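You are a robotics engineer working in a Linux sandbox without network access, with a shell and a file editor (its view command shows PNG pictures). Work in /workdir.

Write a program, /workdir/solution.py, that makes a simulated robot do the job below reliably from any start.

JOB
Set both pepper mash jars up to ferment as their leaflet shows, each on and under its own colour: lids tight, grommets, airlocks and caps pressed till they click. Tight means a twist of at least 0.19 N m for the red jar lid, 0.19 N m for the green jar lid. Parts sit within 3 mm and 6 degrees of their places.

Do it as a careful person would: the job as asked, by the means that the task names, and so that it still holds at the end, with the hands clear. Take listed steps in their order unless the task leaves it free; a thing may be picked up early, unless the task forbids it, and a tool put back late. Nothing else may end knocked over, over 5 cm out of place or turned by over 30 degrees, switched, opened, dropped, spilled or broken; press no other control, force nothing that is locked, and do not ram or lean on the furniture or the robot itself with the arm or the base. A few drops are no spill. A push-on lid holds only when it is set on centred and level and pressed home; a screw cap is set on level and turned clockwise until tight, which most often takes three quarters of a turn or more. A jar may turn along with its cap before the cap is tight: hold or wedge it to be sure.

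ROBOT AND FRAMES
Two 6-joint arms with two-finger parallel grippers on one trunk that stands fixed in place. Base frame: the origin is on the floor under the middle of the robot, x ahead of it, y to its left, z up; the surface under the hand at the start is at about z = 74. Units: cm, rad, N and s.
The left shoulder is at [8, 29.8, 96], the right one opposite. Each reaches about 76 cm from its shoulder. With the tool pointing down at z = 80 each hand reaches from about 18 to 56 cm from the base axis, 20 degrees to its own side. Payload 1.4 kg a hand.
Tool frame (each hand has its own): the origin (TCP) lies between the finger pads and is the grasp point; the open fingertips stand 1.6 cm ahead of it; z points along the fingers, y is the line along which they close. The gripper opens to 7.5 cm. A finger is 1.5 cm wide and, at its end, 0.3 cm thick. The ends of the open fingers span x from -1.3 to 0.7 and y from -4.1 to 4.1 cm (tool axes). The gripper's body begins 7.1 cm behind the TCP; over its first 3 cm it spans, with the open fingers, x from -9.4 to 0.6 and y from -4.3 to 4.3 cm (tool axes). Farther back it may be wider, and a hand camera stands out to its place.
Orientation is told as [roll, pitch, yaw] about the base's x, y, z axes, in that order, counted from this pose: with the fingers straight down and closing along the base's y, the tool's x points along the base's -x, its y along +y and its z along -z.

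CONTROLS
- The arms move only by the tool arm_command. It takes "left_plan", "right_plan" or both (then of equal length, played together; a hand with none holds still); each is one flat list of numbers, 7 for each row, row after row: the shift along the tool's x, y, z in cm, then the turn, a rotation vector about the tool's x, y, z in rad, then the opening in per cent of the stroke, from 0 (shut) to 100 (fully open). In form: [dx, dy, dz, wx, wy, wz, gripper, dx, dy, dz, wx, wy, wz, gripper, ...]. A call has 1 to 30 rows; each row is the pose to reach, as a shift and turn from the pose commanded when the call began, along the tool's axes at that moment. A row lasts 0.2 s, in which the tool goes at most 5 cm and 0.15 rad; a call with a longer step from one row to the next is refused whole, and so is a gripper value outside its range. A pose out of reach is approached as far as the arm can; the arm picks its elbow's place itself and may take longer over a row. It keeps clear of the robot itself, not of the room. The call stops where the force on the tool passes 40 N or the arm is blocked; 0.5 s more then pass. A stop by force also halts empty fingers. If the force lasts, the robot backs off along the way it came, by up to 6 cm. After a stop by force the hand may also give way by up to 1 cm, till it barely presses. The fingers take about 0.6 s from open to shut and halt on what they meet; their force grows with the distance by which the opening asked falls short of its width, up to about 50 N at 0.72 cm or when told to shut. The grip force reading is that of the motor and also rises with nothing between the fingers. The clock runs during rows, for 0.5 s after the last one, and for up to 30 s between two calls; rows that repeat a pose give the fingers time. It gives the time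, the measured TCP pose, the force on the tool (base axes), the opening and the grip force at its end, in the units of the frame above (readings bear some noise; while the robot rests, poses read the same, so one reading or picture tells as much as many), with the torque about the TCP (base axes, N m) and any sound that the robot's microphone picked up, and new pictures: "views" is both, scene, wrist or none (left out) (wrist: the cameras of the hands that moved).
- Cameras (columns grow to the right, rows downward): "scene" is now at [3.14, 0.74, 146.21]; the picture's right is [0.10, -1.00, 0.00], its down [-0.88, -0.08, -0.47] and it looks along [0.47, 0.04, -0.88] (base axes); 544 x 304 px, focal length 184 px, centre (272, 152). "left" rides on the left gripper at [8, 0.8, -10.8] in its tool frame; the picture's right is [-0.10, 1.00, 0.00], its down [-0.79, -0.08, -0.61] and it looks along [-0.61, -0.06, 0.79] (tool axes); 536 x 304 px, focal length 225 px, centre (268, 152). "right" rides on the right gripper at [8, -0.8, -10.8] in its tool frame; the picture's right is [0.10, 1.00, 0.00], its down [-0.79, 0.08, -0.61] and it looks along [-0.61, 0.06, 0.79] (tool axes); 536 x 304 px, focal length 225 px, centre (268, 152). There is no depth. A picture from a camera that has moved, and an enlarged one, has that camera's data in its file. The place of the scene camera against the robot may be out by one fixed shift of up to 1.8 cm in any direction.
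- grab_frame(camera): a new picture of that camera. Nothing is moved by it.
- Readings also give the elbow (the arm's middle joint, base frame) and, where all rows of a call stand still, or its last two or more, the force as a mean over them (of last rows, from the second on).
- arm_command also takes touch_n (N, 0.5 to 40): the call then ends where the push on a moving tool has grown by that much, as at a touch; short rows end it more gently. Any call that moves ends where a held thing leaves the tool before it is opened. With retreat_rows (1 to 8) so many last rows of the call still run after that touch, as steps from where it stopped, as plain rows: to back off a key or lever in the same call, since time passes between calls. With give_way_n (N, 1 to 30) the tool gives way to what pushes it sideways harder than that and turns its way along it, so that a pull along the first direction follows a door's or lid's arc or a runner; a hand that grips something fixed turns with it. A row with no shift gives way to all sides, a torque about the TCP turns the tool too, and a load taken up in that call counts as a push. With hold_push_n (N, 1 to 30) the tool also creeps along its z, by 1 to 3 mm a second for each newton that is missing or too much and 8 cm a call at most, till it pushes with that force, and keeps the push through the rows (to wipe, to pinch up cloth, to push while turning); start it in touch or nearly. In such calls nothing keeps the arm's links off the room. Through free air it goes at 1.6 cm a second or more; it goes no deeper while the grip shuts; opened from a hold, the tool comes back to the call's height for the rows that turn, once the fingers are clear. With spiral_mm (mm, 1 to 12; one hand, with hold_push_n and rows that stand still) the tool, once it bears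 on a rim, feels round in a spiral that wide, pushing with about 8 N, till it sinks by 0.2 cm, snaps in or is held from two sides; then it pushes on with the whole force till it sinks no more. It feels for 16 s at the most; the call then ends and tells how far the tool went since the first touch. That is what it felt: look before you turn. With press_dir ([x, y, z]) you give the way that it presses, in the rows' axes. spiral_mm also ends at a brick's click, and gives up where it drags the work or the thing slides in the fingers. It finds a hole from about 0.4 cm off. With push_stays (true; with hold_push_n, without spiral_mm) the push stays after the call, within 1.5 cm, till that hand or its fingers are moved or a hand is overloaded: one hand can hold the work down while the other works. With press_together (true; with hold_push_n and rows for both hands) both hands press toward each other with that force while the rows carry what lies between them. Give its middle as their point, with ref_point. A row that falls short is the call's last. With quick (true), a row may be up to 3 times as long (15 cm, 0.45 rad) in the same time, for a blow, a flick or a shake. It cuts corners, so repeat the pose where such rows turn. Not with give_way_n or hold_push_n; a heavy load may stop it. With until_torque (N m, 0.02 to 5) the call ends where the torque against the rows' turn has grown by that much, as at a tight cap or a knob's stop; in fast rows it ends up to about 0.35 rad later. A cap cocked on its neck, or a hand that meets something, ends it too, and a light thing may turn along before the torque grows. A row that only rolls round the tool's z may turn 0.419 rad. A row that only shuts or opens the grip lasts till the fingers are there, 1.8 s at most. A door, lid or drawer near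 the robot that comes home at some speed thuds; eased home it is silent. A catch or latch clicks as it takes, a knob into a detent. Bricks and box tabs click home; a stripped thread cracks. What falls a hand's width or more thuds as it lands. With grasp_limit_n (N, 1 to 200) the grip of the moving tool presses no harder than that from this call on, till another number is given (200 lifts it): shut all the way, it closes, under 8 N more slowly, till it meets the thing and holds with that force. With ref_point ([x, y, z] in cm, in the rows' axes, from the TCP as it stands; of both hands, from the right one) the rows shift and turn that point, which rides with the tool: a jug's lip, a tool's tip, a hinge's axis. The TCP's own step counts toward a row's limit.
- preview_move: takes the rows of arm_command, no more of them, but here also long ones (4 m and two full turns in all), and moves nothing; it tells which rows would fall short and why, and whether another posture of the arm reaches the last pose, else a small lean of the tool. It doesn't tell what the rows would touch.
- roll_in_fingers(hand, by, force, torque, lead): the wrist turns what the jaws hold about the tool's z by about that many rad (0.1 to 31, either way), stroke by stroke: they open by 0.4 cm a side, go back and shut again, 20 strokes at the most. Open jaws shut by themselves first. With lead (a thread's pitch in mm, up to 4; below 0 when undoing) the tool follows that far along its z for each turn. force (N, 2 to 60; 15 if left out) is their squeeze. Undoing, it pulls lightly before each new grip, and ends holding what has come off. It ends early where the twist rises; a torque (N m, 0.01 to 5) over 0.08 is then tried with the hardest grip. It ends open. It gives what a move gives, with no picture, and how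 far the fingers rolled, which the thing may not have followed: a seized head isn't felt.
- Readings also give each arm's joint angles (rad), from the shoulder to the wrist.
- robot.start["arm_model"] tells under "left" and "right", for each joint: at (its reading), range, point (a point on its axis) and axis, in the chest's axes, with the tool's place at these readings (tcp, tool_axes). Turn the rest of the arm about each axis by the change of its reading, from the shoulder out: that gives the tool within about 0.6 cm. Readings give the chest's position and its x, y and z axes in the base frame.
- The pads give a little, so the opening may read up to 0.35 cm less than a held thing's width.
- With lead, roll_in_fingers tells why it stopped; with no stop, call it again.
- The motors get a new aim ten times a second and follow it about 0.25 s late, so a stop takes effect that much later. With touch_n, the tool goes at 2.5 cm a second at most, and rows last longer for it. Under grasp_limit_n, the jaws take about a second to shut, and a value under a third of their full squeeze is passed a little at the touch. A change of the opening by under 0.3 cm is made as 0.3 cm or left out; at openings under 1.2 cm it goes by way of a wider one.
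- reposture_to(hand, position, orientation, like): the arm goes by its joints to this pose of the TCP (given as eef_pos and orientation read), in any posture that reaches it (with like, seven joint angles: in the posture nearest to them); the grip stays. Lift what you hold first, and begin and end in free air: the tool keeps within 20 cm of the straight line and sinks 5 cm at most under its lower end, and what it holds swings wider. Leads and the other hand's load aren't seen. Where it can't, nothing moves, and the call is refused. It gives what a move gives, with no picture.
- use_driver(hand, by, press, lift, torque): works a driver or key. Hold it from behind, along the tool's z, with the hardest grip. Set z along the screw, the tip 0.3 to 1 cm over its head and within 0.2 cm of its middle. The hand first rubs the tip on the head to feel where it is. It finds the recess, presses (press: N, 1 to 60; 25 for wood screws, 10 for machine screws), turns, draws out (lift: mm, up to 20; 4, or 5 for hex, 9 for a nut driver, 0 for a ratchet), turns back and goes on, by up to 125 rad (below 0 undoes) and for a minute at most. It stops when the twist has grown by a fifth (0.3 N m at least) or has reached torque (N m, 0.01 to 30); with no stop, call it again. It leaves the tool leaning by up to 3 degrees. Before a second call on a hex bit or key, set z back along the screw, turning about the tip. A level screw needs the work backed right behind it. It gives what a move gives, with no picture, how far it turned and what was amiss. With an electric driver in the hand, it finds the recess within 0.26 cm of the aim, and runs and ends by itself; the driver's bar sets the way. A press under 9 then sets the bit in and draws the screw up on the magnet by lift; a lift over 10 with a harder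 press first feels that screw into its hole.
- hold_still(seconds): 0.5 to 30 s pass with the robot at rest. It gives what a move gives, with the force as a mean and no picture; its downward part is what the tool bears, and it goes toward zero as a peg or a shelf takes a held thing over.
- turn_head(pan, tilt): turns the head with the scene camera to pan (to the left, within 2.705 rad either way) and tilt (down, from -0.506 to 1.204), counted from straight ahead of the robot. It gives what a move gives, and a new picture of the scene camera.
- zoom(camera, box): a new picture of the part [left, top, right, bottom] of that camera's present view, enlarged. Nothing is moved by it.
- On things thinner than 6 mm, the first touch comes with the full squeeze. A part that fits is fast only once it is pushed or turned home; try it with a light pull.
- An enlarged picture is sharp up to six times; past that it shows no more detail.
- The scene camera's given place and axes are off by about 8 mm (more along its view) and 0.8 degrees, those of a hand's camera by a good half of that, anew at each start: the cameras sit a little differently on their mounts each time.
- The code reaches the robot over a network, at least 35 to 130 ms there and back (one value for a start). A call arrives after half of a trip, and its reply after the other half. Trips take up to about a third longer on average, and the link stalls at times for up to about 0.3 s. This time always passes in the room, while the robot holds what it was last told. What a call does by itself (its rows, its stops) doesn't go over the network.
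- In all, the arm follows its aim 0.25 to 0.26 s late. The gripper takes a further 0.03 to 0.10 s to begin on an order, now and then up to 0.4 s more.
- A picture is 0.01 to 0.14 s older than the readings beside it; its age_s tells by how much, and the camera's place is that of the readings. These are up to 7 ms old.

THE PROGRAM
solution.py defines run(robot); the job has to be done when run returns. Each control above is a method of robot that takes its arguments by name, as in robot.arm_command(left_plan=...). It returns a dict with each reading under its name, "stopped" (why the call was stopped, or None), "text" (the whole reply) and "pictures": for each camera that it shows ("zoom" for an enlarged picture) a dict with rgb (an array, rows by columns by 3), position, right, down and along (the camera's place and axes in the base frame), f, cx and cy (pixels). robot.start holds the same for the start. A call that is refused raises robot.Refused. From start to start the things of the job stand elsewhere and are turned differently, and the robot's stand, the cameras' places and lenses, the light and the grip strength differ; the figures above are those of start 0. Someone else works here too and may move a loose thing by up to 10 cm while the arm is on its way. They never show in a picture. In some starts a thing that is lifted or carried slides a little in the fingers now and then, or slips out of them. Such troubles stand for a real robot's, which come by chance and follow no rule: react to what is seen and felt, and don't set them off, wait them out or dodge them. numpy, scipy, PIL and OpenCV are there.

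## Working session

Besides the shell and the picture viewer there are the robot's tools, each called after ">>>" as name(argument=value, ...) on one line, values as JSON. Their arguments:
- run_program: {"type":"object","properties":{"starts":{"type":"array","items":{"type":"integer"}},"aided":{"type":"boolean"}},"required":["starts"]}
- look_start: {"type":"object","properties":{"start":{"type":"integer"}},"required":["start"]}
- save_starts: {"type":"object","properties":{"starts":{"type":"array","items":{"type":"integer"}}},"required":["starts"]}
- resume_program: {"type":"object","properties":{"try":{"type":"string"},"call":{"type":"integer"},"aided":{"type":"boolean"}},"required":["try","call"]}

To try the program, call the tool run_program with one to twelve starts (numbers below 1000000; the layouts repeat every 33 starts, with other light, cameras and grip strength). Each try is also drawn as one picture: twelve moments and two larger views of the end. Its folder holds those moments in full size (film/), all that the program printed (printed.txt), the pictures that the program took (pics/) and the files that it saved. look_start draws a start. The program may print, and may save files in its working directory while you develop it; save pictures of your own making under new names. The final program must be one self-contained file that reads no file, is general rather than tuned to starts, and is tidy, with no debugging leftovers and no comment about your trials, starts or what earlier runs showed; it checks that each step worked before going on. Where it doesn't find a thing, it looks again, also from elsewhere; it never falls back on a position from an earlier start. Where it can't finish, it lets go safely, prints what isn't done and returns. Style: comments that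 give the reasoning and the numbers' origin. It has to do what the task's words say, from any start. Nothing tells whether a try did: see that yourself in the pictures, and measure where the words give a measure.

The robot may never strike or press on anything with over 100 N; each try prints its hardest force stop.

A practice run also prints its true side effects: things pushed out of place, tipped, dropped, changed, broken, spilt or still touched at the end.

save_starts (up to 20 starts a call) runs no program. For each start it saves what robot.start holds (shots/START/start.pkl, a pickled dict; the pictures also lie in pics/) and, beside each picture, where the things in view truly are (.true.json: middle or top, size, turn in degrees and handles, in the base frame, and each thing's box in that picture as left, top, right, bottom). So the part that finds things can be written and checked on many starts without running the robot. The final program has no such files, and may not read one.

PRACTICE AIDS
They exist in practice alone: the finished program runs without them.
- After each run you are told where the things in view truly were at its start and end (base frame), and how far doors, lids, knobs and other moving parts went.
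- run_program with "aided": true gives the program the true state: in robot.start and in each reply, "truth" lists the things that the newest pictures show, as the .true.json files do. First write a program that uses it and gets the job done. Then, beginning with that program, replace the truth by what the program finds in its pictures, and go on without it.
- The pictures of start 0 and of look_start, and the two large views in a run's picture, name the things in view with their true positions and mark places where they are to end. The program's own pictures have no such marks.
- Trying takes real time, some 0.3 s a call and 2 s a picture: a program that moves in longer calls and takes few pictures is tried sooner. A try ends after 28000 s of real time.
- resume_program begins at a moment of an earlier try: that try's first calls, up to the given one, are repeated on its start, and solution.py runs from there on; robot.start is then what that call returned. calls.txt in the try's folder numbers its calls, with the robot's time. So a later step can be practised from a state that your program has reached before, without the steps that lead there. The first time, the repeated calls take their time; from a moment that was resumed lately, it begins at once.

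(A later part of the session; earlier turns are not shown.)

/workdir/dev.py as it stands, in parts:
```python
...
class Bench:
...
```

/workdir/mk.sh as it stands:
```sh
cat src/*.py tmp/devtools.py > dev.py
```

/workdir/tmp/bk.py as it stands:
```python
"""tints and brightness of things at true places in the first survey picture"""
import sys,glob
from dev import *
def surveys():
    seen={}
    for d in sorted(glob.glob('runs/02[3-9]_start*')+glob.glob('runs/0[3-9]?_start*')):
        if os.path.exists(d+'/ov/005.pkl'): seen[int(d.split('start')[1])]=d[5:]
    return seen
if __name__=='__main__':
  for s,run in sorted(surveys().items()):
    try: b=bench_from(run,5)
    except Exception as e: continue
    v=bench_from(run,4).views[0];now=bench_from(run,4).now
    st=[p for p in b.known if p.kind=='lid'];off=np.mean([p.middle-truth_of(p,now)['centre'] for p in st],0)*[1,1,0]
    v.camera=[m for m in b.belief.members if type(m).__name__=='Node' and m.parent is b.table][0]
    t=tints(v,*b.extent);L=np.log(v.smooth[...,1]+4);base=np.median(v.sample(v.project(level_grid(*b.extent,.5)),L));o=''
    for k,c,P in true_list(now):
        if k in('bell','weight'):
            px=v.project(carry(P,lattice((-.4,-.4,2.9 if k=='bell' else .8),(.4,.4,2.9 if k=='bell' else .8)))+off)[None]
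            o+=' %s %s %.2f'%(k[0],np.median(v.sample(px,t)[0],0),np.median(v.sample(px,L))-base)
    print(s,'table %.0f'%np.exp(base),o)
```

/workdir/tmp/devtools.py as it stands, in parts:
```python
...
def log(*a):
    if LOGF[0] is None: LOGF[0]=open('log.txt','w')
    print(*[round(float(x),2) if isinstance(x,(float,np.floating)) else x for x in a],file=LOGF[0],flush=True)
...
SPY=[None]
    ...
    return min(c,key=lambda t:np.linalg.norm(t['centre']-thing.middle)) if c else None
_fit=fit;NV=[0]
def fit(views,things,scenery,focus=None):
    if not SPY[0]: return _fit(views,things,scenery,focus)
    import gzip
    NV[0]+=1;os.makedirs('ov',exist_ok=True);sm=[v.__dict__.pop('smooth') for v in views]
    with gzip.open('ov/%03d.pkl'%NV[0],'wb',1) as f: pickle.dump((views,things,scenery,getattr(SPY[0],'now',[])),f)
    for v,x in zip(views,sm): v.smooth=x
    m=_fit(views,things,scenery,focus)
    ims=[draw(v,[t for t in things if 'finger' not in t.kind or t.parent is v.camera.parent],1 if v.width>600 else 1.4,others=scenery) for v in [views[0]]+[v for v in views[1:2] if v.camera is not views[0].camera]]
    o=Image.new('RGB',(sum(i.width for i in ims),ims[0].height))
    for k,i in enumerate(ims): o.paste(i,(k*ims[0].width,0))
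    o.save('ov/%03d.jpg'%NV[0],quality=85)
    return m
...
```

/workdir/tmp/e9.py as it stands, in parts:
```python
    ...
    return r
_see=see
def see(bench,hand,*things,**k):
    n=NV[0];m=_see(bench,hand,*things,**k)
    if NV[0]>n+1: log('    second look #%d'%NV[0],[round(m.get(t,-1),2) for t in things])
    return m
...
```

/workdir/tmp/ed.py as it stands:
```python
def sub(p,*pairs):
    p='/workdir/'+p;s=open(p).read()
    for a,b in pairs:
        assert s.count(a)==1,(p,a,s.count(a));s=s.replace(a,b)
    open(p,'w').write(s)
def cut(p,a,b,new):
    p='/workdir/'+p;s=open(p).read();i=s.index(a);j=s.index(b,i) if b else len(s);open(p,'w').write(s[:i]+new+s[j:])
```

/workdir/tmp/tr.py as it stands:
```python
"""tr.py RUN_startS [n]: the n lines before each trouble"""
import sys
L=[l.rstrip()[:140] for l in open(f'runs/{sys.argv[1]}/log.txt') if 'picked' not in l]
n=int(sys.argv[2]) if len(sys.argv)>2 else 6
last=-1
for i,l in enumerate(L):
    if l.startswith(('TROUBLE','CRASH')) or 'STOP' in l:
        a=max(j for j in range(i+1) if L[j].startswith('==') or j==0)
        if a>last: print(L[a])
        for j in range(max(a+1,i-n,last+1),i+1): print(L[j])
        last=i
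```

```bash
cd /workdir; ls runs | tail -5; for s in 35 44; do grep -E "^   W|^== .* lid|before release" runs/028_start$s/log.txt | cut -c1-170; done | head -90
```

```text
027_start9
028_start33
028_start34
028_start35
028_start44
  before release t204 est [-0.03 -0.04] z 6.38 tilt 0.2 | true [ 0.  -0.1] z 6.20 tilt 1/0 #78 met -1.00 -1.00
  before release t260 est [ 0.03 -0.01] z 6.18 tilt 0.3 | true [0. 0.] z 6.00 tilt 0/0 #104 met -1.00 -1.00
== red lid t266 call 233
   W 254 ['bring', 'travel', 'follow'] [55.9, 20.8, 79.8] 0.0 0 [55.9, 20.7, 82.1] -180.0 [55.4, 15.0] -90.0 F [10. -3.  2.]
   W 273 ['bring', 'sink', 'jog'] [55.9, 20.8, 79.8] 0.0 1 [55.8, 20.7, 82.2] -180.0 [55.4, 15.0] -90.0 F [1. 1. 0.]
   W 275 ['fit_part', 'screw', 'follow'] [55.9, 20.8, 79.8] -1.0 0 [55.8, 20.7, 82.1] 180.0 [55.4, 15.0] -90.0 F [ 6. -2.  7.]
   W 281 ['fit_part', 'screw', 'follow'] [55.9, 20.8, 79.8] -1.0 0 [55.8, 20.7, 82.1] 179.0 [55.4, 15.0] -90.0 F [ 4. -2.  7.]
   W 301 ['fit_part', 'screw', 'follow'] [55.9, 20.8, 79.8] -2.0 0 [55.8, 20.7, 82.1] 179.0 [55.4, 15.0] -90.0 F [-6. -0.  8.]
   W 303 ['screw', 'release', 'follow'] [55.9, 20.8, 79.8] -2.0 0 [55.8, 20.7, 82.2] 179.0 [55.4, 15.0] -90.0 F [-0.  1.  0.]
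   W 305 ['release', 'let_go', 'grip'] [55.9, 20.8, 79.8] -2.0 0 [55.8, 20.7, 82.1] 179.0 [55.4, 15.0] -90.0 F [0. 0. 1.]
   W 315 ['fit_part', 'screw', 'follow'] [56.0, 20.8, 79.8] -2.0 0 [55.8, 20.7, 82.1] 178.0 [55.4, 15.0] -90.0 F [ 7. -3.  8.]
   W 317 ['fit_part', 'screw', 'follow'] [56.0, 20.8, 79.8] -2.0 0 [55.8, 20.7, 82.2] 178.0 [55.4, 15.0] -90.0 F [ 3. -2.  8.]
   W 321 ['fit_part', 'screw', 'follow'] [56.0, 20.8, 79.8] -2.0 0 [55.8, 20.7, 82.1] 178.0 [55.4, 15.0] -90.0 F [ 5. -1.  8.]
   W 325 ['fit_part', 'screw', 'follow'] [56.0, 20.8, 79.8] -2.0 0 [55.8, 20.7, 82.2] 178.0 [55.4, 15.0] -90.0 F [ 4. -2.  8.]
   W 329 ['fit_part', 'screw', 'follow'] [56.0, 20.8, 79.8] -2.0 0 [55.8, 20.7, 82.1] 178.0 [55.4, 15.0] -90.0 F [-3.  0.  8.]
   W 331 ['fit_part', 'screw', 'follow'] [56.0, 20.8, 79.8] -2.0 0 [55.8, 20.7, 82.2] 178.0 [55.4, 15.0] -90.0 F [-8.  1.  7.]
   W 333 ['fit_part', 'screw', 'follow'] [56.0, 20.8, 79.8] -2.0 0 [55.8, 20.7, 82.1] 178.0 [55.4, 15.0] -90.0 F [-4.  1.  9.]
   W 335 ['fit_part', 'screw', 'follow'] [56.0, 20.8, 79.8] -3.0 0 [55.8, 20.7, 82.1] 178.0 [55.4, 15.0] -90.0 F [-7. -0.  9.]
   W 337 ['fit_part', 'screw', 'follow'] [56.0, 20.8, 79.8] -3.0 0 [55.8, 20.7, 82.2] 178.0 [55.4, 15.0] -90.0 F [-2.  1.  8.]
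   W 339 ['fit_part', 'screw', 'follow'] [56.0, 20.8, 79.8] -3.0 0 [55.8, 20.7, 82.1] 178.0 [55.4, 15.0] -90.0 F [-8.  0.  9.]
   W 343 ['screw', 'release', 'follow'] [56.0, 20.8, 79.8] -3.0 0 [55.8, 20.7, 82.2] 178.0 [55.4, 15.0] -90.0 F [ 5.  0. -0.]
   W 345 ['release', 'let_go', 'grip'] [56.0, 20.8, 79.8] -3.0 0 [55.8, 20.7, 82.1] 178.0 [55.4, 15.0] -90.0 F [1. 0. 0.]
   W 351 ['close_on', 'close_on', 'grip'] [56.0, 20.8, 79.8] -3.0 0 [55.8, 20.7, 82.2] 178.0 [55.4, 15.0] -90.0 F [-0.  0.  1.]
   W 355 ['fit_part', 'screw', 'follow'] [56.0, 20.8, 79.8] -3.0 0 [55.8, 20.7, 82.1] 178.0 [55.4, 15.0] -90.0 F [ 6. -2.  8.]
   W 359 ['fit_part', 'screw', 'follow'] [56.0, 20.8, 79.8] -3.0 0 [55.8, 20.7, 82.2] 178.0 [55.4, 15.0] -90.0 F [ 2. -1.  8.]
   W 361 ['fit_part', 'screw', 'follow'] [56.0, 20.8, 79.8] -3.0 0 [55.8, 20.7, 82.1] 177.0 [55.4, 15.0] -90.0 F [ 4. -2.  8.]
   W 391 ['close_on', 'close_on', 'grip'] [56.0, 20.8, 79.8] -3.0 0 [55.8, 20.7, 82.1] 178.0 [55.4, 15.0] -90.0 F [-1.  0.  1.]
   W 393 ['close_on', 'close_on', 'grip'] [56.0, 20.8, 79.8] -3.0 0 [55.8, 20.7, 82.2] 178.0 [55.4, 15.0] -90.0 F [0. 1. 2.]
   W 395 ['fit_part', 'screw', 'follow'] [56.0, 20.8, 79.8] -3.0 0 [55.8, 20.7, 82.1] 178.0 [55.4, 15.0] -90.0 F [ 5. -2.  8.]
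   W 397 ['fit_part', 'screw', 'follow'] [56.0, 20.8, 79.8] -3.0 0 [55.8, 20.7, 82.2] 177.0 [55.4, 15.0] -90.0 F [ 4. -2.  8.]
   W 401 ['fit_part', 'screw', 'follow'] [56.0, 20.8, 79.8] -3.0 0 [55.8, 20.7, 82.1] 177.0 [55.4, 15.0] -90.0 F [ 5. -1.  7.]
   W 403 ['fit_part', 'screw', 'follow'] [56.0, 20.8, 79.8] -3.0 0 [55.8, 20.7, 82.2] 177.0 [55.4, 15.0] -90.0 F [ 0. -0.  8.]
   W 405 ['fit_part', 'screw', 'follow'] [56.0, 20.8, 79.8] -3.0 0 [55.8, 20.7, 82.1] 177.0 [55.4, 15.0] -90.0 F [ 6. -2.  8.]
   W 425 ['release', 'let_go', 'grip'] [56.0, 20.8, 79.8] -3.0 0 [55.8, 20.7, 82.1] 178.0 [55.4, 15.0] -90.0 F [-0. -1. -0.]
   W 435 ['fit_part', 'screw', 'follow'] [56.0, 20.8, 79.8] -3.0 0 [55.8, 20.7, 82.2] 177.0 [55.4, 15.0] -90.0 F [ 4. -2.  8.]
   W 437 ['fit_part', 'screw', 'follow'] [56.0, 20.8, 79.8] -3.0 0 [55.8, 20.7, 82.1] 177.0 [55.4, 15.0] -90.0 F [ 5. -3.  8.]
== green lid t456 call 489
   W 511 ['bring', 'travel', 'follow'] [56.0, 9.2, 79.8] 2.0 0 [56.0, 9.2, 82.1] 82.0 [55.4, 15.0] -90.0 F [-13.   5.  -2.]
   W 530 ['bring', 'sink', 'jog'] [55.9, 9.2, 79.8] 1.0 0 [55.8, 9.2, 82.2] 81.0 [55.4, 15.0] -90.0 F [ 8. -4.  2.]
   W 532 ['bring', 'sink', 'jog'] [55.9, 9.2, 79.8] 1.0 0 [55.8, 9.2, 82.2] 82.0 [55.4, 15.0] -90.0 F [-0.  0.  1.]
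   W 534 ['fit_part', 'screw', 'follow'] [55.9, 9.2, 79.8] 0.0 0 [55.8, 9.3, 82.1] 81.0 [55.4, 15.0] -90.0 F [ 8. -4.  7.]
   W 540 ['fit_part', 'screw', 'follow'] [55.9, 9.2, 79.8] 0.0 0 [55.8, 9.2, 82.1] 81.0 [55.4, 15.0] -90.0 F [ 4. -2.  8.]
   W 542 ['fit_part', 'screw', 'follow'] [55.9, 9.2, 79.8] 0.0 0 [55.8, 9.3, 82.1] 81.0 [55.4, 15.0] -90.0 F [ 2. -2.  8.]
   W 546 ['fit_part', 'screw', 'follow'] [55.9, 9.2, 79.8] 0.0 0 [55.8, 9.2, 82.1] 81.0 [55.4, 15.0] -90.0 F [-9.  2.  8.]
   W 548 ['fit_part', 'screw', 'follow'] [55.9, 9.2, 79.8] 0.0 0 [55.8, 9.3, 82.1] 81.0 [55.4, 15.0] -90.0 F [-7.  1.  7.]
   W 550 ['fit_part', 'screw', 'follow'] [55.9, 9.2, 79.8] 0.0 0 [55.8, 9.2, 82.1] 81.0 [55.4, 15.0] -90.0 F [-8.  1.  5.]
   W 552 ['fit_part', 'screw', 'follow'] [55.9, 9.2, 79.8] 0.0 0 [55.8, 9.3, 82.1] 81.0 [55.4, 15.0] -90.0 F [-7.  2.  8.]
   W 554 ['fit_part', 'screw', 'follow'] [55.9, 9.2, 79.8] 0.0 0 [55.8, 9.2, 82.1] 81.0 [55.4, 15.0] -90.0 F [-7.  0.  7.]
   W 556 ['screw', 'release', 'follow'] [55.9, 9.2, 79.8] 0.0 0 [55.8, 9.2, 82.2] 80.0 [55.4, 15.0] -90.0 F [ 6. -2.  5.]
   W 558 ['release', 'let_go', 'grip'] [55.9, 9.2, 79.8] 0.0 0 [55.8, 9.2, 82.1] 80.0 [55.4, 15.0] -90.0 F [-6.  2. -1.]
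   W 564 ['close_on', 'close_on', 'grip'] [55.9, 9.2, 79.8] 0.0 0 [55.8, 9.2, 82.1] 81.0 [55.4, 15.0] -90.0 F [ 5. -2.  3.]
   W 566 ['close_on', 'close_on', 'grip'] [55.9, 9.2, 79.8] 0.0 0 [55.8, 9.2, 82.2] 80.0 [55.4, 15.0] -90.0 F [-1.  1.  2.]
   W 568 ['fit_part', 'screw', 'follow'] [55.9, 9.2, 79.8] -1.0 0 [55.9, 9.2, 82.2] 80.0 [55.4, 15.0] -90.0 F [ 5. -3.  9.]
   W 570 ['fit_part', 'screw', 'follow'] [55.9, 9.2, 79.8] -1.0 0 [55.8, 9.3, 82.1] 80.0 [55.4, 15.0] -90.0 F [ 8. -5.  8.]
   W 572 ['fit_part', 'screw', 'follow'] [56.0, 9.2, 79.8] -1.0 0 [55.9, 9.2, 82.1] 80.0 [55.4, 15.0] -90.0 F [ 4. -2.  8.]
   W 574 ['fit_part', 'screw', 'follow'] [56.0, 9.2, 79.8] -1.0 0 [55.9, 9.3, 82.1] 80.0 [55.4, 15.0] -90.0 F [ 8. -3.  8.]
   W 576 ['fit_part', 'screw', 'follow'] [55.9, 9.2, 79.8] -1.0 0 [55.8, 9.2, 82.2] 80.0 [55.4, 15.0] -90.0 F [ 6. -3.  9.]
   W 578 ['fit_part', 'screw', 'follow'] [56.0, 9.2, 79.8] -1.0 0 [55.9, 9.2, 82.2] 80.0 [55.4, 15.0] -90.0 F [-8.  2.  7.]
   W 580 ['fit_part', 'screw', 'follow'] [56.0, 9.2, 79.8] -1.0 0 [55.9, 9.2, 82.1] 79.0 [55.4, 15.0] -90.0 F [-8.  2.  8.]
   W 582 ['fit_part', 'screw', 'follow'] [56.0, 9.2, 79.8] -2.0 0 [55.9, 9.2, 82.1] 79.0 [55.4, 15.0] -90.0 F [ 3. -2.  8.]
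   W 584 ['fit_part', 'screw', 'follow'] [56.0, 9.2, 79.8] -2.0 0 [55.8, 9.2, 82.2] 79.0 [55.4, 15.0] -90.0 F [-6.  1.  7.]
   W 586 ['fit_part', 'screw', 'follow'] [56.0, 9.2, 79.8] -2.0 0 [55.9, 9.2, 82.1] 79.0 [55.4, 15.0] -90.0 F [-1.  1.  8.]
   W 590 ['screw', 'release', 'follow'] [55.9, 9.2, 79.8] -2.0 0 [55.8, 9.2, 82.2] 79.0 [55.4, 15.0] -90.0 F [ 4. -1.  2.]
   W 592 ['release', 'let_go', 'grip'] [56.0, 9.2, 79.8] -2.0 0 [55.9, 9.2, 82.1] 79.0 [55.4, 15.0] -90.0 F [ 0. -0. -1.]
   W 598 ['close_on', 'close_on', 'grip'] [56.0, 9.2, 79.8] -2.0 0 [55.9, 9.2, 82.2] 79.0 [55.4, 15.0] -90.0 F [ 0. -1.  1.]
   W 602 ['fit_part', 'screw', 'follow'] [56.0, 9.2, 79.8] -2.0 0 [55.9, 9.2, 82.1] 79.0 [55.4, 15.0] -90.0 F [ 7. -3.  8.]
   W 610 ['fit_part', 'screw', 'follow'] [56.0, 9.2, 79.8] -2.0 0 [55.9, 9.2, 82.1] 78.0 [55.4, 15.0] -90.0 F [ 6. -3.  8.]
   W 622 ['fit_part', 'screw', 'follow'] [56.0, 9.2, 79.8] -3.0 0 [55.9, 9.2, 82.1] 78.0 [55.4, 15.0] -90.0 F [-2. -0.  8.]
   W 634 ['close_on', 'close_on', 'grip'] [56.0, 9.2, 79.8] -2.0 0 [55.9, 9.2, 82.1] 78.0 [55.4, 15.0] -90.0 F [-6.  3.  1.]
   W 636 ['fit_part', 'screw', 'follow'] [56.0, 9.2, 79.8] -3.0 0 [55.9, 9.2, 82.1] 78.0 [55.4, 15.0] -90.0 F [ 7. -5.  8.]
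   W 658 ['screw', 'release', 'follow'] [56.0, 9.2, 79.8] -3.0 0 [55.9, 9.2, 82.2] 78.0 [55.4, 15.0] -90.0 F [ 1.  1. -0.]
   W 660 ['release', 'let_go', 'grip'] [56.0, 9.2, 79.8] -3.0 0 [55.9, 9.2, 82.1] 78.0 [55.4, 15.0] -90.0 F [-0.  0. -1.]
   W 726 ['screw', 'release', 'follow'] [56.0, 9.2, 79.8] -3.0 0 [55.9, 9.2, 82.2] 78.0 [55.4, 15.0] -90.0 F [ 6. -1.  1.]
   W 728 ['release', 'let_go', 'grip'] [56.0, 9.2, 79.8] -3.0 0 [55.9, 9.2, 82.1] 78.0 [55.4, 15.0] -90.0 F [ 0. -1.  1.]
   W 734 ['close_on', 'close_on', 'grip'] [56.0, 9.2, 79.8] -3.0 0 [55.9, 9.2, 82.2] 78.0 [55.4, 15.0] -90.0 F [-0.  2.  0.]
   W 736 ['close_on', 'close_on', 'grip'] [56.0, 9.2, 79.8] -3.0 0 [55.9, 9.2, 82.1] 78.0 [55.4, 15.0] -90.0 F [-1.  1. -0.]
   W 752 ['fit_part', 'release', 'follow'] [56.0, 9.2, 79.8] -3.0 0 [55.9, 9.2, 82.2] 78.0 [55.4, 15.0] -90.0 F [-9.  3.  0.]
   W 754 ['release', 'let_go', 'grip'] [56.0, 9.2, 79.8] -3.0 0 [55.9, 9.2, 82.1] 78.0 [55.4, 15.0] -90.0 F [-1.  0. -0.]
  before release t183 est [-0.06  0.02] z 6.28 tilt 0.3 | true [0.1 0. ] z 6.10 tilt 0/0 #80 met -1.00 -1.00
  before release t228 est [-0.05  0.07] z 7.25 tilt 0.1 | true [0.  0.1] z 7.10 tilt 0/0 #102 met -1.00 -1.00
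== red lid t234 call 218
   W 238 ['bring', 'travel', 'follow'] [61.0, 11.4, 79.8] -83.0 0 [61.1, 11.4, 82.1] 116.0 [61.2, 5.5] -83.0 F [-12.   5.  -2.]
   W 255 ['bring', 'sink', 'jog'] [61.0, 11.5, 79.8] -83.0 0 [61.1, 11.4, 82.2] 116.0 [61.2, 5.5] -83.0 F [ 6. -3.  2.]
   W 257 ['bring', 'sink', 'jog'] [61.0, 11.5, 79.8] -83.0 0 [61.1, 11.4, 82.1] 116.0 [61.2, 5.5] -83.0 F [10. -4.  3.]
   W 261 ['fit_part', 'screw', 'follow'] [61.1, 11.4, 79.8] -83.0 0 [61.1, 11.4, 82.1] 116.0 [61.2, 5.5] -83.0 F [ 6. -3.  7.]
   W 263 ['fit_part', 'screw', 'follow'] [61.0, 11.5, 79.8] -83.0 0 [61.1, 11.4, 82.1] 116.0 [61.2, 5.5] -83.0 F [-3.  0.  7.]
   W 265 ['fit_part', 'screw', 'follow'] [61.1, 11.5, 79.8] -83.0 0 [61.1, 11.4, 82.1] 116.0 [61.2, 5.5] -83.0 F [ 6. -3.  7.]
   W 271 ['fit_part', 'screw', 'follow'] [61.1, 11.5, 79.8] -83.0 0 [61.1, 11.4, 82.1] 116.0 [61.3, 5.5] -83.0 F [-6.  2.  8.]
   W 273 ['fit_part', 'screw', 'follow'] [61.1, 11.4, 79.8] -83.0 0 [61.1, 11.4, 82.1] 116.0 [61.3, 5.5] -83.0 F [-12.   2.   8.]
   W 277 ['screw', 'release', 'follow'] [61.1, 11.5, 79.8] -83.0 0 [61.1, 11.4, 82.2] 116.0 [61.3, 5.5] -83.0 F [-0. -0. -1.]
```

```bash
cd /workdir && for f in runs/02[4-8]_start*/log.txt; do awk '/^== .* lid/{on=1;next} /^== /{on=0} on&&/at seat/{s=1} /pick /{s=0} on&&s&&/sunk/{for(i=1;i<=NF;i++) if($i=="z") printf "%s ", $(i+1)}' $f; done | tr ' ' '\n' | sort -n | awk '{printf "%s ", $1}'; echo; grep -h "centre\|TROUBLE\|second look\|survey" runs/028_start*/log.txt | cut -c1-200; python3 tmp/tr.py 028_start33 6 | cut -c1-200
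```

```text
-1.00 -0.67 -0.61 0.16 1.53 1.57 1.58 1.59 1.69 8.26 8.28 8.29 8.31 8.32 8.33 8.35 8.35 8.35 8.35 8.35 8.36 8.36 8.36 8.37 8.37 8.38 8.38 8.38 8.39 8.39 8.39 8.39 8.39 8.39 8.39 8.40 8.40 8.40 8.40 8.40 8.41 8.41 8.41 8.41 8.41 8.41 8.41 8.41 8.41 8.41 8.41 8.42 8.42 8.42 8.43 8.44 8.44 8.44 8.44 8.44 8.45 8.46 8.46 8.46 8.47 8.48 8.48 8.48 8.48 8.52 8.75 8.98 9.00 9.05 9.07 9.07 9.08 9.09 9.09 9.10 9.11 9.11 9.12 9.12 9.13 9.13 9.13 9.14 9.14 9.14 9.15 9.15 9.15 9.16 9.16 9.17 9.17 9.17 9.17 9.18 9.18 9.18 9.18 9.18 9.18 9.19 9.19 9.19 9.20 9.21 9.21 9.22 9.22 9.23 9.25 9.25 9.30 9.34 
TROUBLE the red grommet is not where it should be #20
survey #22 t51 missing []
    second look #24 [np.float32(0.57)]
    second look #26 [np.float32(0.61)]
    second look #28 [np.float32(0.54)]
    second look #30 [np.float32(0.62)]
    second look #32 [np.float32(0.67), np.float32(0.67)]
    second look #34 [np.float32(0.69), np.float32(0.65)]
    second look #36 [np.float32(0.69), np.float32(0.75)]
    second look #38 [np.float32(0.55), np.float32(0.72)]
    second look #40 [np.float32(0.61)]
    second look #42 [np.float32(0.53)]
    second look #44 [np.float32(0.59)]
    second look #46 [np.float32(0.53)]
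    second look #48 [np.float32(0.54), np.float32(0.73)]
    second look #50 [np.float32(0.59), np.float32(0.74)]
    second look #52 [np.float32(0.57), np.float32(0.69)]
    second look #54 [np.float32(0.54), np.float32(0.73)]
    second look #56 [np.float32(0.74)]
    second look #58 [np.float32(0.74)]
    second look #60 [np.float32(0.74)]
    second look #62 [np.float32(0.81)]
    second look #64 [np.float32(0.72), np.float32(0.58)]
    second look #66 [np.float32(0.74), np.float32(0.55)]
    second look #68 [np.float32(0.71), np.float32(0.57)]
    second look #70 [np.float32(0.73), np.float32(0.53)]
    second look #72 [np.float32(0.75), np.float32(0.46)]
    second look #74 [np.float32(0.73), np.float32(0.51)]
    second look #76 [np.float32(0.66), np.float32(0.51)]
    second look #78 [np.float32(0.7)]
    second look #80 [np.float32(0.72)]
    second look #82 [np.float32(0.71)]
    second look #84 [np.float32(0.68)]
    second look #86 [np.float32(0.63), np.float32(0.37)]
    second look #88 [np.float32(0.65), np.float32(0.46)]
    second look #90 [np.float32(0.68), np.float32(0.46)]
    second look #92 [np.float32(0.51), np.float32(0.53)]
    second look #94 [np.float32(0.52), np.float32(0.55)]
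    second look #96 [np.float32(0.54), np.float32(0.46)]
    second look #98 [np.float32(0.64), np.float32(0.47)]
    second look #100 [np.float32(0.92)]
    second look #102 [np.float32(0.93)]
    second look #104 [np.float32(0.94)]
    second look #106 [np.float32(0.83)]
    second look #108 [np.float32(0.83), np.float32(0.3)]
    second look #110 [np.float32(0.83), np.float32(0.27)]
    second look #112 [np.float32(0.82), np.float32(0.25)]
    second look #114 [np.float32(0.81), np.float32(0.42)]
    second look #116 [np.float32(0.83), np.float32(0.4)]
    second look #118 [np.float32(0.81), np.float32(0.4)]
    second look #120 [np.float32(0.81), np.float32(0.46)]
    second look #122 [np.float32(0.86), np.float32(0.47)]
    second look #124 [np.float32(0.95)]
TROUBLE the green lid is not where it should be #128 call 453 ['bring', 'fetch', 'pick_up', 'pick_up', 'see', 'see']
survey #130 t419 missing []
    second look #132 [np.float32(0.97)]
    second look #134 [np.float32(0.9)]
    second look #136 [np.float32(0.91)]
    second look #138 [np.float32(0.95)]
    second look #140 [np.float32(0.96), np.float32(0.34)]
    second look #142 [np.float32(0.88), np.float32(0.45)]
    second look #144 [np.float32(0.92), np.float32(0.42)]
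    second look #146 [np.float32(0.87), np.float32(0.53)]
    second look #148 [np.float32(0.84), np.float32(0.51)]
    second look #150 [np.float32(0.84), np.float32(0.55)]
    second look #152 [np.float32(0.86), np.float32(0.51)]
    second look #154 [np.float32(0.84), np.float32(0.52)]
    second look #156 [np.float32(0.93), np.float32(0.33)]
survey #158 t611 missing []
    second look #18 [np.float32(0.4)]
    second look #20 [np.float32(0.35)]
    second look #22 [np.float32(0.44)]
    second look #24 [np.float32(0.52)]
    second look #26 [np.float32(0.66), np.float32(0.94)]
    second look #28 [np.float32(0.67), np.float32(0.92)]
    second look #30 [np.float32(0.67), np.float32(0.96)]
    second look #32 [np.float32(0.64), np.float32(0.96)]
    second look #34 [np.float32(0.65), np.float32(0.93)]
TROUBLE the green jar is not where it should be #38 call 77 ['bring', 'fetch', 'pick_up', 'pick_up', 'see', 'see']
survey #52 t122 missing ['green grommet']
    second look #54 [np.float32(0.66)]
    second look #56 [np.float32(0.64)]
    second look #58 [np.float32(0.56)]
    second look #60 [np.float32(0.72)]
    second look #62 [np.float32(0.74), np.float32(0.84)]
    second look #64 [np.float32(0.74), np.float32(0.84)]
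    second look #66 [np.float32(0.72), np.float32(0.84)]
    second look #68 [np.float32(0.7), np.float32(0.84)]
    second look #70 [np.float32(0.67), np.float32(0.82)]
    second look #72 [np.float32(0.97)]
    second look #74 [np.float32(0.95)]
    second look #76 [np.float32(0.98)]
    second look #78 [np.float32(0.83)]
    second look #82 [np.float32(0.74)]
    second look #84 [np.float32(0.78)]
    second look #86 [np.float32(0.78)]
    second look #88 [np.float32(0.79)]
    second look #90 [np.float32(0.79), np.float32(0.67)]
    second look #92 [np.float32(0.78), np.float32(0.56)]
    second look #94 [np.float32(0.82), np.float32(0.59)]
    second look #96 [np.float32(0.81), np.float32(0.63)]
    second look #98 [np.float32(0.75), np.float32(0.54)]
    second look #100 [np.float32(0.76), np.float32(0.57)]
    second look #102 [np.float32(0.69), np.float32(0.57)]
    second look #104 [np.float32(0.79)]
    second look #106 [np.float32(0.82)]
    second look #108 [np.float32(0.8)]
    second look #110 [np.float32(0.85)]
    second look #112 [np.float32(0.77), np.float32(0.58)]
    second look #114 [np.float32(0.77), np.float32(0.61)]
    second look #116 [np.float32(0.79), np.float32(0.57)]
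    second look #118 [np.float32(0.7), np.float32(0.59)]
    second look #120 [np.float32(0.72), np.float32(0.59)]
    second look #122 [np.float32(0.78), np.float32(0.57)]
    second look #124 [np.float32(0.71), np.float32(0.56)]
    second look #126 [np.float32(0.93)]
    second look #128 [np.float32(0.9)]
    second look #130 [np.float32(0.91)]
    second look #132 [np.float32(0.83)]
    second look #134 [np.float32(0.9), np.float32(0.62)]
    second look #136 [np.float32(0.87), np.float32(0.53)]
    second look #138 [np.float32(0.85), np.float32(0.53)]
    second look #140 [np.float32(0.88), np.float32(0.6)]
    second look #142 [np.float32(0.9), np.float32(0.58)]
    second look #144 [np.float32(0.89), np.float32(0.54)]
    second look #146 [np.float32(0.91), np.float32(0.53)]
    second look #148 [np.float32(0.89), np.float32(0.49)]
    second look #150 [np.float32(0.87), np.float32(0.46)]
    second look #152 [np.float32(0.92)]
    second look #154 [np.float32(0.91)]
    second look #156 [np.float32(0.88)]
    second look #158 [np.float32(0.84)]
    second look #160 [np.float32(0.92), np.float32(0.58)]
    second look #162 [np.float32(0.86), np.float32(0.54)]
    second look #164 [np.float32(0.86), np.float32(0.5)]
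    second look #166 [np.float32(0.88), np.float32(0.62)]
    second look #168 [np.float32(0.91), np.float32(0.59)]
    second look #170 [np.float32(0.89), np.float32(0.55)]
    second look #172 [np.float32(0.92), np.float32(0.53)]
    second look #174 [np.float32(0.89), np.float32(0.5)]
    second look #176 [np.float32(0.89), np.float32(0.43)]
survey #178 t659 missing []
    second look #18 [np.float32(0.86)]
    second look #20 [np.float32(0.72)]
    second look #22 [np.float32(0.69)]
    second look #24 [np.float32(0.88)]
    second look #28 [np.float32(0.71)]
    second look #30 [np.float32(0.67)]
    second look #32 [np.float32(0.67)]
    second look #34 [np.float32(0.59)]
    second look #36 [np.float32(0.66), np.float32(0.86)]
    second look #38 [np.float32(0.71), np.float32(0.86)]
    second look #40 [np.float32(0.71), np.float32(0.91)]
    second look #42 [np.float32(0.58), np.float32(0.84)]
    second look #44 [np.float32(0.58)]
    second look #46 [np.float32(0.62)]
    second look #48 [np.float32(0.59)]
    second look #50 [np.float32(0.62)]
    second look #52 [np.float32(0.64), np.float32(0.84)]
    second look #54 [np.float32(0.67), np.float32(0.82)]
    second look #56 [np.float32(0.64), np.float32(0.76)]
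    second look #58 [np.float32(0.55), np.float32(0.83)]
    second look #60 [np.float32(0.73)]
    second look #62 [np.float32(0.76)]
    second look #64 [np.float32(0.77)]
    second look #66 [np.float32(0.76)]
    second look #68 [np.float32(0.76), np.float32(0.64)]
    second look #70 [np.float32(0.69), np.float32(0.58)]
    second look #72 [np.float32(0.76), np.float32(0.61)]
    second look #74 [np.float32(0.75), np.float32(0.56)]
    second look #76 [np.float32(0.73), np.float32(0.59)]
    second look #78 [np.float32(0.76), np.float32(0.59)]
    second look #80 [np.float32(0.68), np.float32(0.52)]
    second look #82 [np.float32(0.72)]
    second look #84 [np.float32(0.76)]
    second look #86 [np.float32(0.75)]
    second look #88 [np.float32(0.8)]
    second look #90 [np.float32(0.7), np.float32(0.62)]
    second look #92 [np.float32(0.76), np.float32(0.57)]
    second look #94 [np.float32(0.72), np.float32(0.56)]
    second look #96 [np.float32(0.73), np.float32(0.53)]
    second look #98 [np.float32(0.74), np.float32(0.51)]
    second look #100 [np.float32(0.75), np.float32(0.5)]
    second look #102 [np.float32(0.74), np.float32(0.51)]
    second look #104 [np.float32(0.76), np.float32(0.51)]
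    second look #106 [np.float32(0.7), np.float32(0.54)]
    second look #108 [np.float32(0.96)]
    second look #110 [np.float32(0.95)]
    second look #112 [np.float32(0.96)]
    second look #114 [np.float32(0.87)]
    second look #116 [np.float32(0.9), np.float32(0.55)]
    second look #118 [np.float32(0.95), np.float32(0.6)]
    second look #120 [np.float32(0.95), np.float32(0.61)]
    second look #122 [np.float32(0.92), np.float32(0.6)]
    second look #124 [np.float32(0.91), np.float32(0.47)]
    second look #126 [np.float32(0.93), np.float32(0.41)]
    second look #128 [np.float32(0.94), np.float32(0.45)]
    second look #130 [np.float32(0.92), np.float32(0.45)]
    second look #132 [np.float32(0.92), np.float32(0.6)]
    second look #134 [np.float32(0.95)]
    second look #136 [np.float32(0.91)]
    second look #138 [np.float32(0.93)]
    second look #140 [np.float32(0.97)]
    second look #142 [np.float32(0.93), np.float32(0.53)]
    second look #144 [np.float32(0.9), np.float32(0.44)]
    second look #146 [np.float32(0.92), np.float32(0.49)]
    second look #148 [np.float32(0.9), np.float32(0.63)]
    second look #150 [np.float32(0.92), np.float32(0.6)]
    second look #152 [np.float32(0.91), np.float32(0.59)]
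    second look #154 [np.float32(0.89), np.float32(0.52)]
    second look #156 [np.float32(0.9), np.float32(0.52)]
    second look #158 [np.float32(0.88), np.float32(0.52)]
    second look #160 [np.float32(0.88), np.float32(0.49)]
survey #162 t664 missing []
    second look #18 [np.float32(0.54)]
    second look #20 [np.float32(0.6)]
    second look #22 [np.float32(0.61)]
    second look #24 [np.float32(0.63)]
    second look #26 [np.float32(0.77), np.float32(0.7)]
    second look #28 [np.float32(0.78), np.float32(0.74)]
    second look #30 [np.float32(0.83), np.float32(0.79)]
    second look #32 [np.float32(0.86), np.float32(0.82)]
    second look #34 [np.float32(0.65), np.float32(0.78)]
    second look #36 [np.float32(0.7)]
    second look #38 [np.float32(0.64)]
    second look #40 [np.float32(0.64)]
    second look #42 [np.float32(0.76)]
    second look #44 [np.float32(0.8), np.float32(0.8)]
    second look #46 [np.float32(0.83), np.float32(0.74)]
    second look #48 [np.float32(0.85), np.float32(0.78)]
    second look #50 [np.float32(0.82), np.float32(0.8)]
    second look #52 [np.float32(0.55), np.float32(0.72)]
    second look #54 [np.float32(0.76)]
    second look #56 [np.float32(0.81)]
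    second look #58 [np.float32(0.8)]
    second look #60 [np.float32(0.77)]
    second look #62 [np.float32(0.79), np.float32(0.45)]
    second look #64 [np.float32(0.81), np.float32(0.49)]
    second look #66 [np.float32(0.77), np.float32(0.55)]
    second look #68 [np.float32(0.66), np.float32(0.58)]
    second look #70 [np.float32(0.72), np.float32(0.65)]
    second look #72 [np.float32(0.71), np.float32(0.62)]
    second look #74 [np.float32(0.73), np.float32(0.66)]
    second look #76 [np.float32(0.74), np.float32(0.7)]
    second look #78 [np.float32(0.72), np.float32(0.68)]
    second look #80 [np.float32(0.72), np.float32(0.72)]
    second look #82 [np.float32(0.72), np.float32(0.52)]
    second look #84 [np.float32(0.72)]
    second look #86 [np.float32(0.67)]
    second look #88 [np.float32(0.77)]
    second look #90 [np.float32(0.84)]
    second look #92 [np.float32(0.79), np.float32(0.5)]
    second look #94 [np.float32(0.74), np.float32(0.5)]
    second look #96 [np.float32(0.75), np.float32(0.47)]
    second look #98 [np.float32(0.69), np.float32(0.46)]
    second look #100 [np.float32(0.68), np.float32(0.49)]
    second look #102 [np.float32(0.69), np.float32(0.59)]
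    second look #104 [np.float32(0.7), np.float32(0.51)]
    second look #106 [np.float32(0.98)]
    second look #108 [np.float32(0.95)]
    second look #110 [np.float32(0.98)]
    second look #112 [np.float32(0.93)]
    second look #114 [np.float32(0.97), np.float32(0.33)]
    second look #116 [np.float32(0.87), np.float32(0.46)]
    second look #118 [np.float32(0.93), np.float32(0.55)]
    second look #120 [np.float32(0.94), np.float32(0.76)]
    second look #122 [np.float32(0.94), np.float32(0.74)]
    second look #124 [np.float32(0.95), np.float32(0.78)]
    second look #126 [np.float32(0.93), np.float32(0.83)]
    second look #128 [np.float32(0.94), np.float32(0.78)]
    second look #130 [np.float32(0.97), np.float32(0.78)]
    second look #132 [np.float32(0.95), np.float32(0.76)]
    second look #134 [np.float32(0.94), np.float32(0.72)]
    second look #136 [np.float32(0.94), np.float32(0.8)]
    second look #138 [np.float32(0.93), np.float32(0.67)]
    second look #140 [np.float32(0.96)]
    second look #142 [np.float32(0.96)]
    second look #144 [np.float32(0.97)]
    second look #146 [np.float32(0.91)]
    second look #148 [np.float32(0.94), np.float32(0.61)]
    second look #150 [np.float32(0.95), np.float32(0.51)]
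    second look #152 [np.float32(0.95), np.float32(0.57)]
    second look #154 [np.float32(0.93), np.float32(0.55)]
    second look #156 [np.float32(0.95), np.float32(0.61)]
    second look #158 [np.float32(0.99), np.float32(0.6)]
    second look #160 [np.float32(0.9), np.float32(0.62)]
    second look #162 [np.float32(0.96), np.float32(0.64)]
    second look #164 [np.float32(0.95), np.float32(0.6)]
    second look #166 [np.float32(0.98), np.float32(0.61)]
    second look #168 [np.float32(0.93), np.float32(0.58)]
    second look #170 [np.float32(0.96), np.float32(0.65)]
    second look #172 [np.float32(0.96), np.float32(0.68)]
    second look #174 [np.float32(0.98), np.float32(0.66)]
    second look #176 [np.float32(0.99), np.float32(0.6)]
    second look #178 [np.float32(0.98), np.float32(0.66)]
    second look #180 [np.float32(0.99), np.float32(0.71)]
    second look #182 [np.float32(0.99), np.float32(0.68)]
    second look #184 [np.float32(0.98), np.float32(0.66)]
    second look #186 [np.float32(0.98), np.float32(0.68)]
    second look #188 [np.float32(0.98), np.float32(0.68)]
    second look #190 [np.float32(0.94), np.float32(0.65)]
    second look #192 [np.float32(0.99), np.float32(0.63)]
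    second look #194 [np.float32(0.95), np.float32(0.59)]
    second look #196 [np.float32(0.99), np.float32(0.59)]
    second look #198 [np.float32(0.98), np.float32(0.68)]
    second look #200 [np.float32(0.83), np.float32(0.62)]
survey #202 t784 missing []
== aside red grommet t35 call 23
  pick red grommet [38.42 22.1  74.75] left [0.62 0.   0.   1.  ] #16
TROUBLE the red grommet is not where it should be #20
== green lid t402 call 446
  pick green lid [31.52 -1.06 74.87] left [ 1.   20.    0.    0.99] #122
    second look #124 [np.float32(0.95)]
TROUBLE the green lid is not where it should be #128 call 453 ['bring', 'fetch', 'pick_up', 'pick_up', 'see', 'see']
```

```bash
cd /workdir && cat > tmp/x.py <<'EOF'
from ed import *
sub('tmp/e9.py',('''    n=NV[0];m=_see(bench,hand,*things,**k)
    if NV[0]>n+1: log('    second look #%d'%NV[0],[round(m.get(t,-1),2) for t in things])''','''    n=LOOKS[0];m=_see(bench,hand,*things,**k)
    if LOOKS[0]>n+1: log('    second look #%d'%NV[0],[round(float(m.get(t,-1)),2) for t in things])'''),
('_see=see\n','''_see=see;LOOKS=[0];_look=Bench.look
def look_(s,*a,**k):
    LOOKS[0]+=1;ONCE[0]=1
    try: return _look(s,*a,**k)
    finally: ONCE[0]=0
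Bench.look=look_
'''))
sub('tmp/devtools.py',('''    if not SPY[0]: return _fit(views,things,scenery,focus)
''','''    if not SPY[0] or ONCE[0]>1: return _fit(views,things,scenery,focus)
    ONCE[0]*=2
'''),('_fit=fit;NV=[0]','_fit=fit;NV=[0];ONCE=[0]'))
EOF
./py tmp/x.py; sh mk.sh; head -5 runs/027_start33/log.txt | cut -c1-200; grep -n "TROUBLE\|survey" runs/027_start33/log.txt runs/027_start34/log.txt| cut -c1-200;  head -3 runs/028_start33/log.txt | cut -c1-200; ./py ov.py 028_start33 3 >/dev/null; cp tmp/a.png tmp/b.png; ls runs/028_start34/ov | head -40 | tr '\n' ' '; cat ov.py
```

```text
survey #4 t9 missing []
bearings #10 table [-0.74  1.66] stand err [array([-0.7 , -0.57])] [array([ 0.2,  0.2, -0.1,  1.3, -0.6,  0.8]), array([-2.1,  0.4, -0.5,  4.9, -0.4,  2.5])]
== aside red grommet t37 call 24
  pick red grommet [37.93 22.05 74.75] left [0.61 0.   0.   1.  ] #10
    second look #13 [np.float32(0.28)]
runs/027_start33/log.txt:1:survey #4 t9 missing []
runs/027_start33/log.txt:6:TROUBLE no room for the left hand #13
runs/027_start33/log.txt:7:survey #15 t55 missing []
runs/027_start33/log.txt:101:TROUBLE the red grommet is not where it should be #82 call 536 ['bring', 'fetch', 'pick_up', 'pick_up', 'see', 'see']
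runs/027_start33/log.txt:102:survey #84 t584 missing []
runs/027_start33/log.txt:213:survey #165 t1027 missing []
runs/027_start34/log.txt:1:survey #4 t8 missing []
runs/027_start34/log.txt:111:TROUBLE the green grommet is not where it should be #86 call 546 ['bring', 'fetch', 'pick_up', 'pick_up', 'see', 'see']
runs/027_start34/log.txt:112:survey #88 t602 missing []
runs/027_start34/log.txt:209:survey #158 t978 missing []
bearings #16 table [-0.71  1.72] stand err [array([-0.67, -0.52])] [array([ 0. ,  0.1, -0.1,  1.4, -0.6,  0.7]), array([-2. ,  0.7, -0.7,  4.9, -0.4,  2.6])]
== aside red grommet t35 call 23
  pick red grommet [38.42 22.1  74.75] left [0.62 0.   0.   1.  ] #16
001.jpg 001.pkl 002.jpg 002.pkl 003.jpg 003.pkl 004.jpg 004.pkl 005.jpg 005.pkl 006.jpg 006.pkl 007.jpg 007.pkl 008.jpg 008.pkl 009.jpg 009.pkl 010.jpg 010.pkl 011.jpg 011.pkl 012.jpg 012.pkl 013.jpg 013.pkl 014.jpg 014.pkl 015.jpg 015.pkl 016.jpg 016.pkl 017.jpg 017.pkl 018.jpg 018.pkl 019.jpg 019.pkl 020.jpg 020.pkl import sys
from PIL import Image,ImageDraw
ims=[];run=None
for a in sys.argv[1:]:
    if 'start' in a: run=a;continue
    im=Image.open(f'runs/{run}/ov/{int(a):03d}.jpg');w=1240 if im.width>2.5*im.height else 620 if im.height<500 else 1240;im=im.resize((w,int(w*im.height/im.width)));ImageDraw.Draw(im).text((3,3),run+' #'+a,fill='magenta');ims.append(im)
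o=Image.new('RGB',(1240,sum(i.height for i in ims)));y=0
for i in ims: o.paste(i,(0,y));y+=i.height
o.save('tmp/a.png')
```

View /workdir/tmp/b.png

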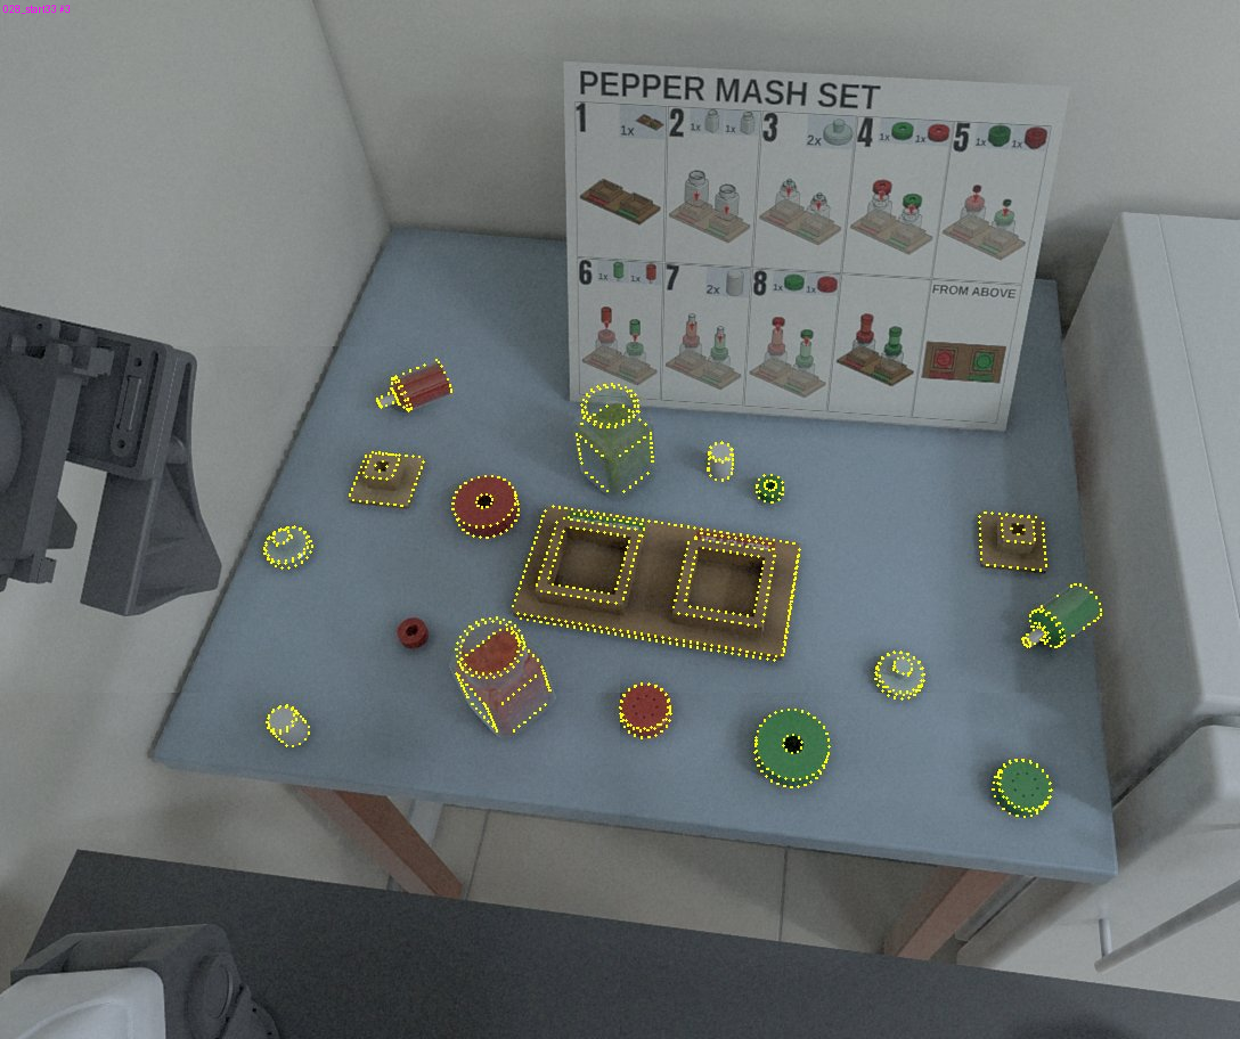

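```bash
cd /workdir && cat tmp/sv.py | head -40; ./py ov.py 028_start34 3 42 46 48 >/dev/null
```

```text
"""offline survey test: sv.py [starts]"""
import sys,glob
from dev import *
import dev
from bk import surveys
SC={}
_l=dev.locate
def locate(view,tint,extent,thing,known,poses):
    r=_l(view,tint,extent,thing,known,poses);SC[thing]=r[0];return r
dev.locate=locate
allsc={}
for s,run in sorted(surveys().items()):
    if sys.argv[1:] and str(s) not in sys.argv[1:]: continue
    try: b=bench_from(run,3)
    except Exception as e: continue
    v=b.views[0];now=bench_from(run,4).now;b.camera=v.camera;b.known=[]
    b.extent=table_extent(v);b.find(v);T=true_list(now)
    off=np.median([p.middle-truth_of(p,now)['centre'] for p in b.known if p.kind!='leaflet' and truth_of(p,now)],0)*[1,1,0];o=''
    for p in b.parts:
        c=[P for k,col,P in T if k==p.kind and col==p.colour]
        if p not in b.known: o+=' MISSING %s(%.2f,%d listed)'%(p.name,SC.get(p,0),len(c));continue
        if not c or p.kind=="rack": allsc.setdefault(p.kind,[]).append(SC.get(p,0));continue
        P=min(c,key=lambda P:np.linalg.norm(carry(P,p.pivot)-p.middle));e=np.linalg.norm((p.middle-carry(P,p.pivot)-off)[:2])
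        a=np.degrees(np.arccos(np.clip(P[:3,2]@p.pose[:3,2],-1,1)))
        if p.kind=='leaflet': o+=' leaflet %s %.0f'%((p.pose[:3,3]-P[:3,3]-off)[:2].round(1),a)
        elif e>1: o+=' WRONG %s %.1f %.0f (%.2f)'%(p.name,e,a,SC[p])
        else: allsc.setdefault(p.kind,[]).append(SC[p])
    print(s,o);draw(v,b.known,1).save('tmp/sv%d.png'%s)
print({k:np.percentile(a,[0,10,50]).round(2).tolist() for k,a in allsc.items()})
```

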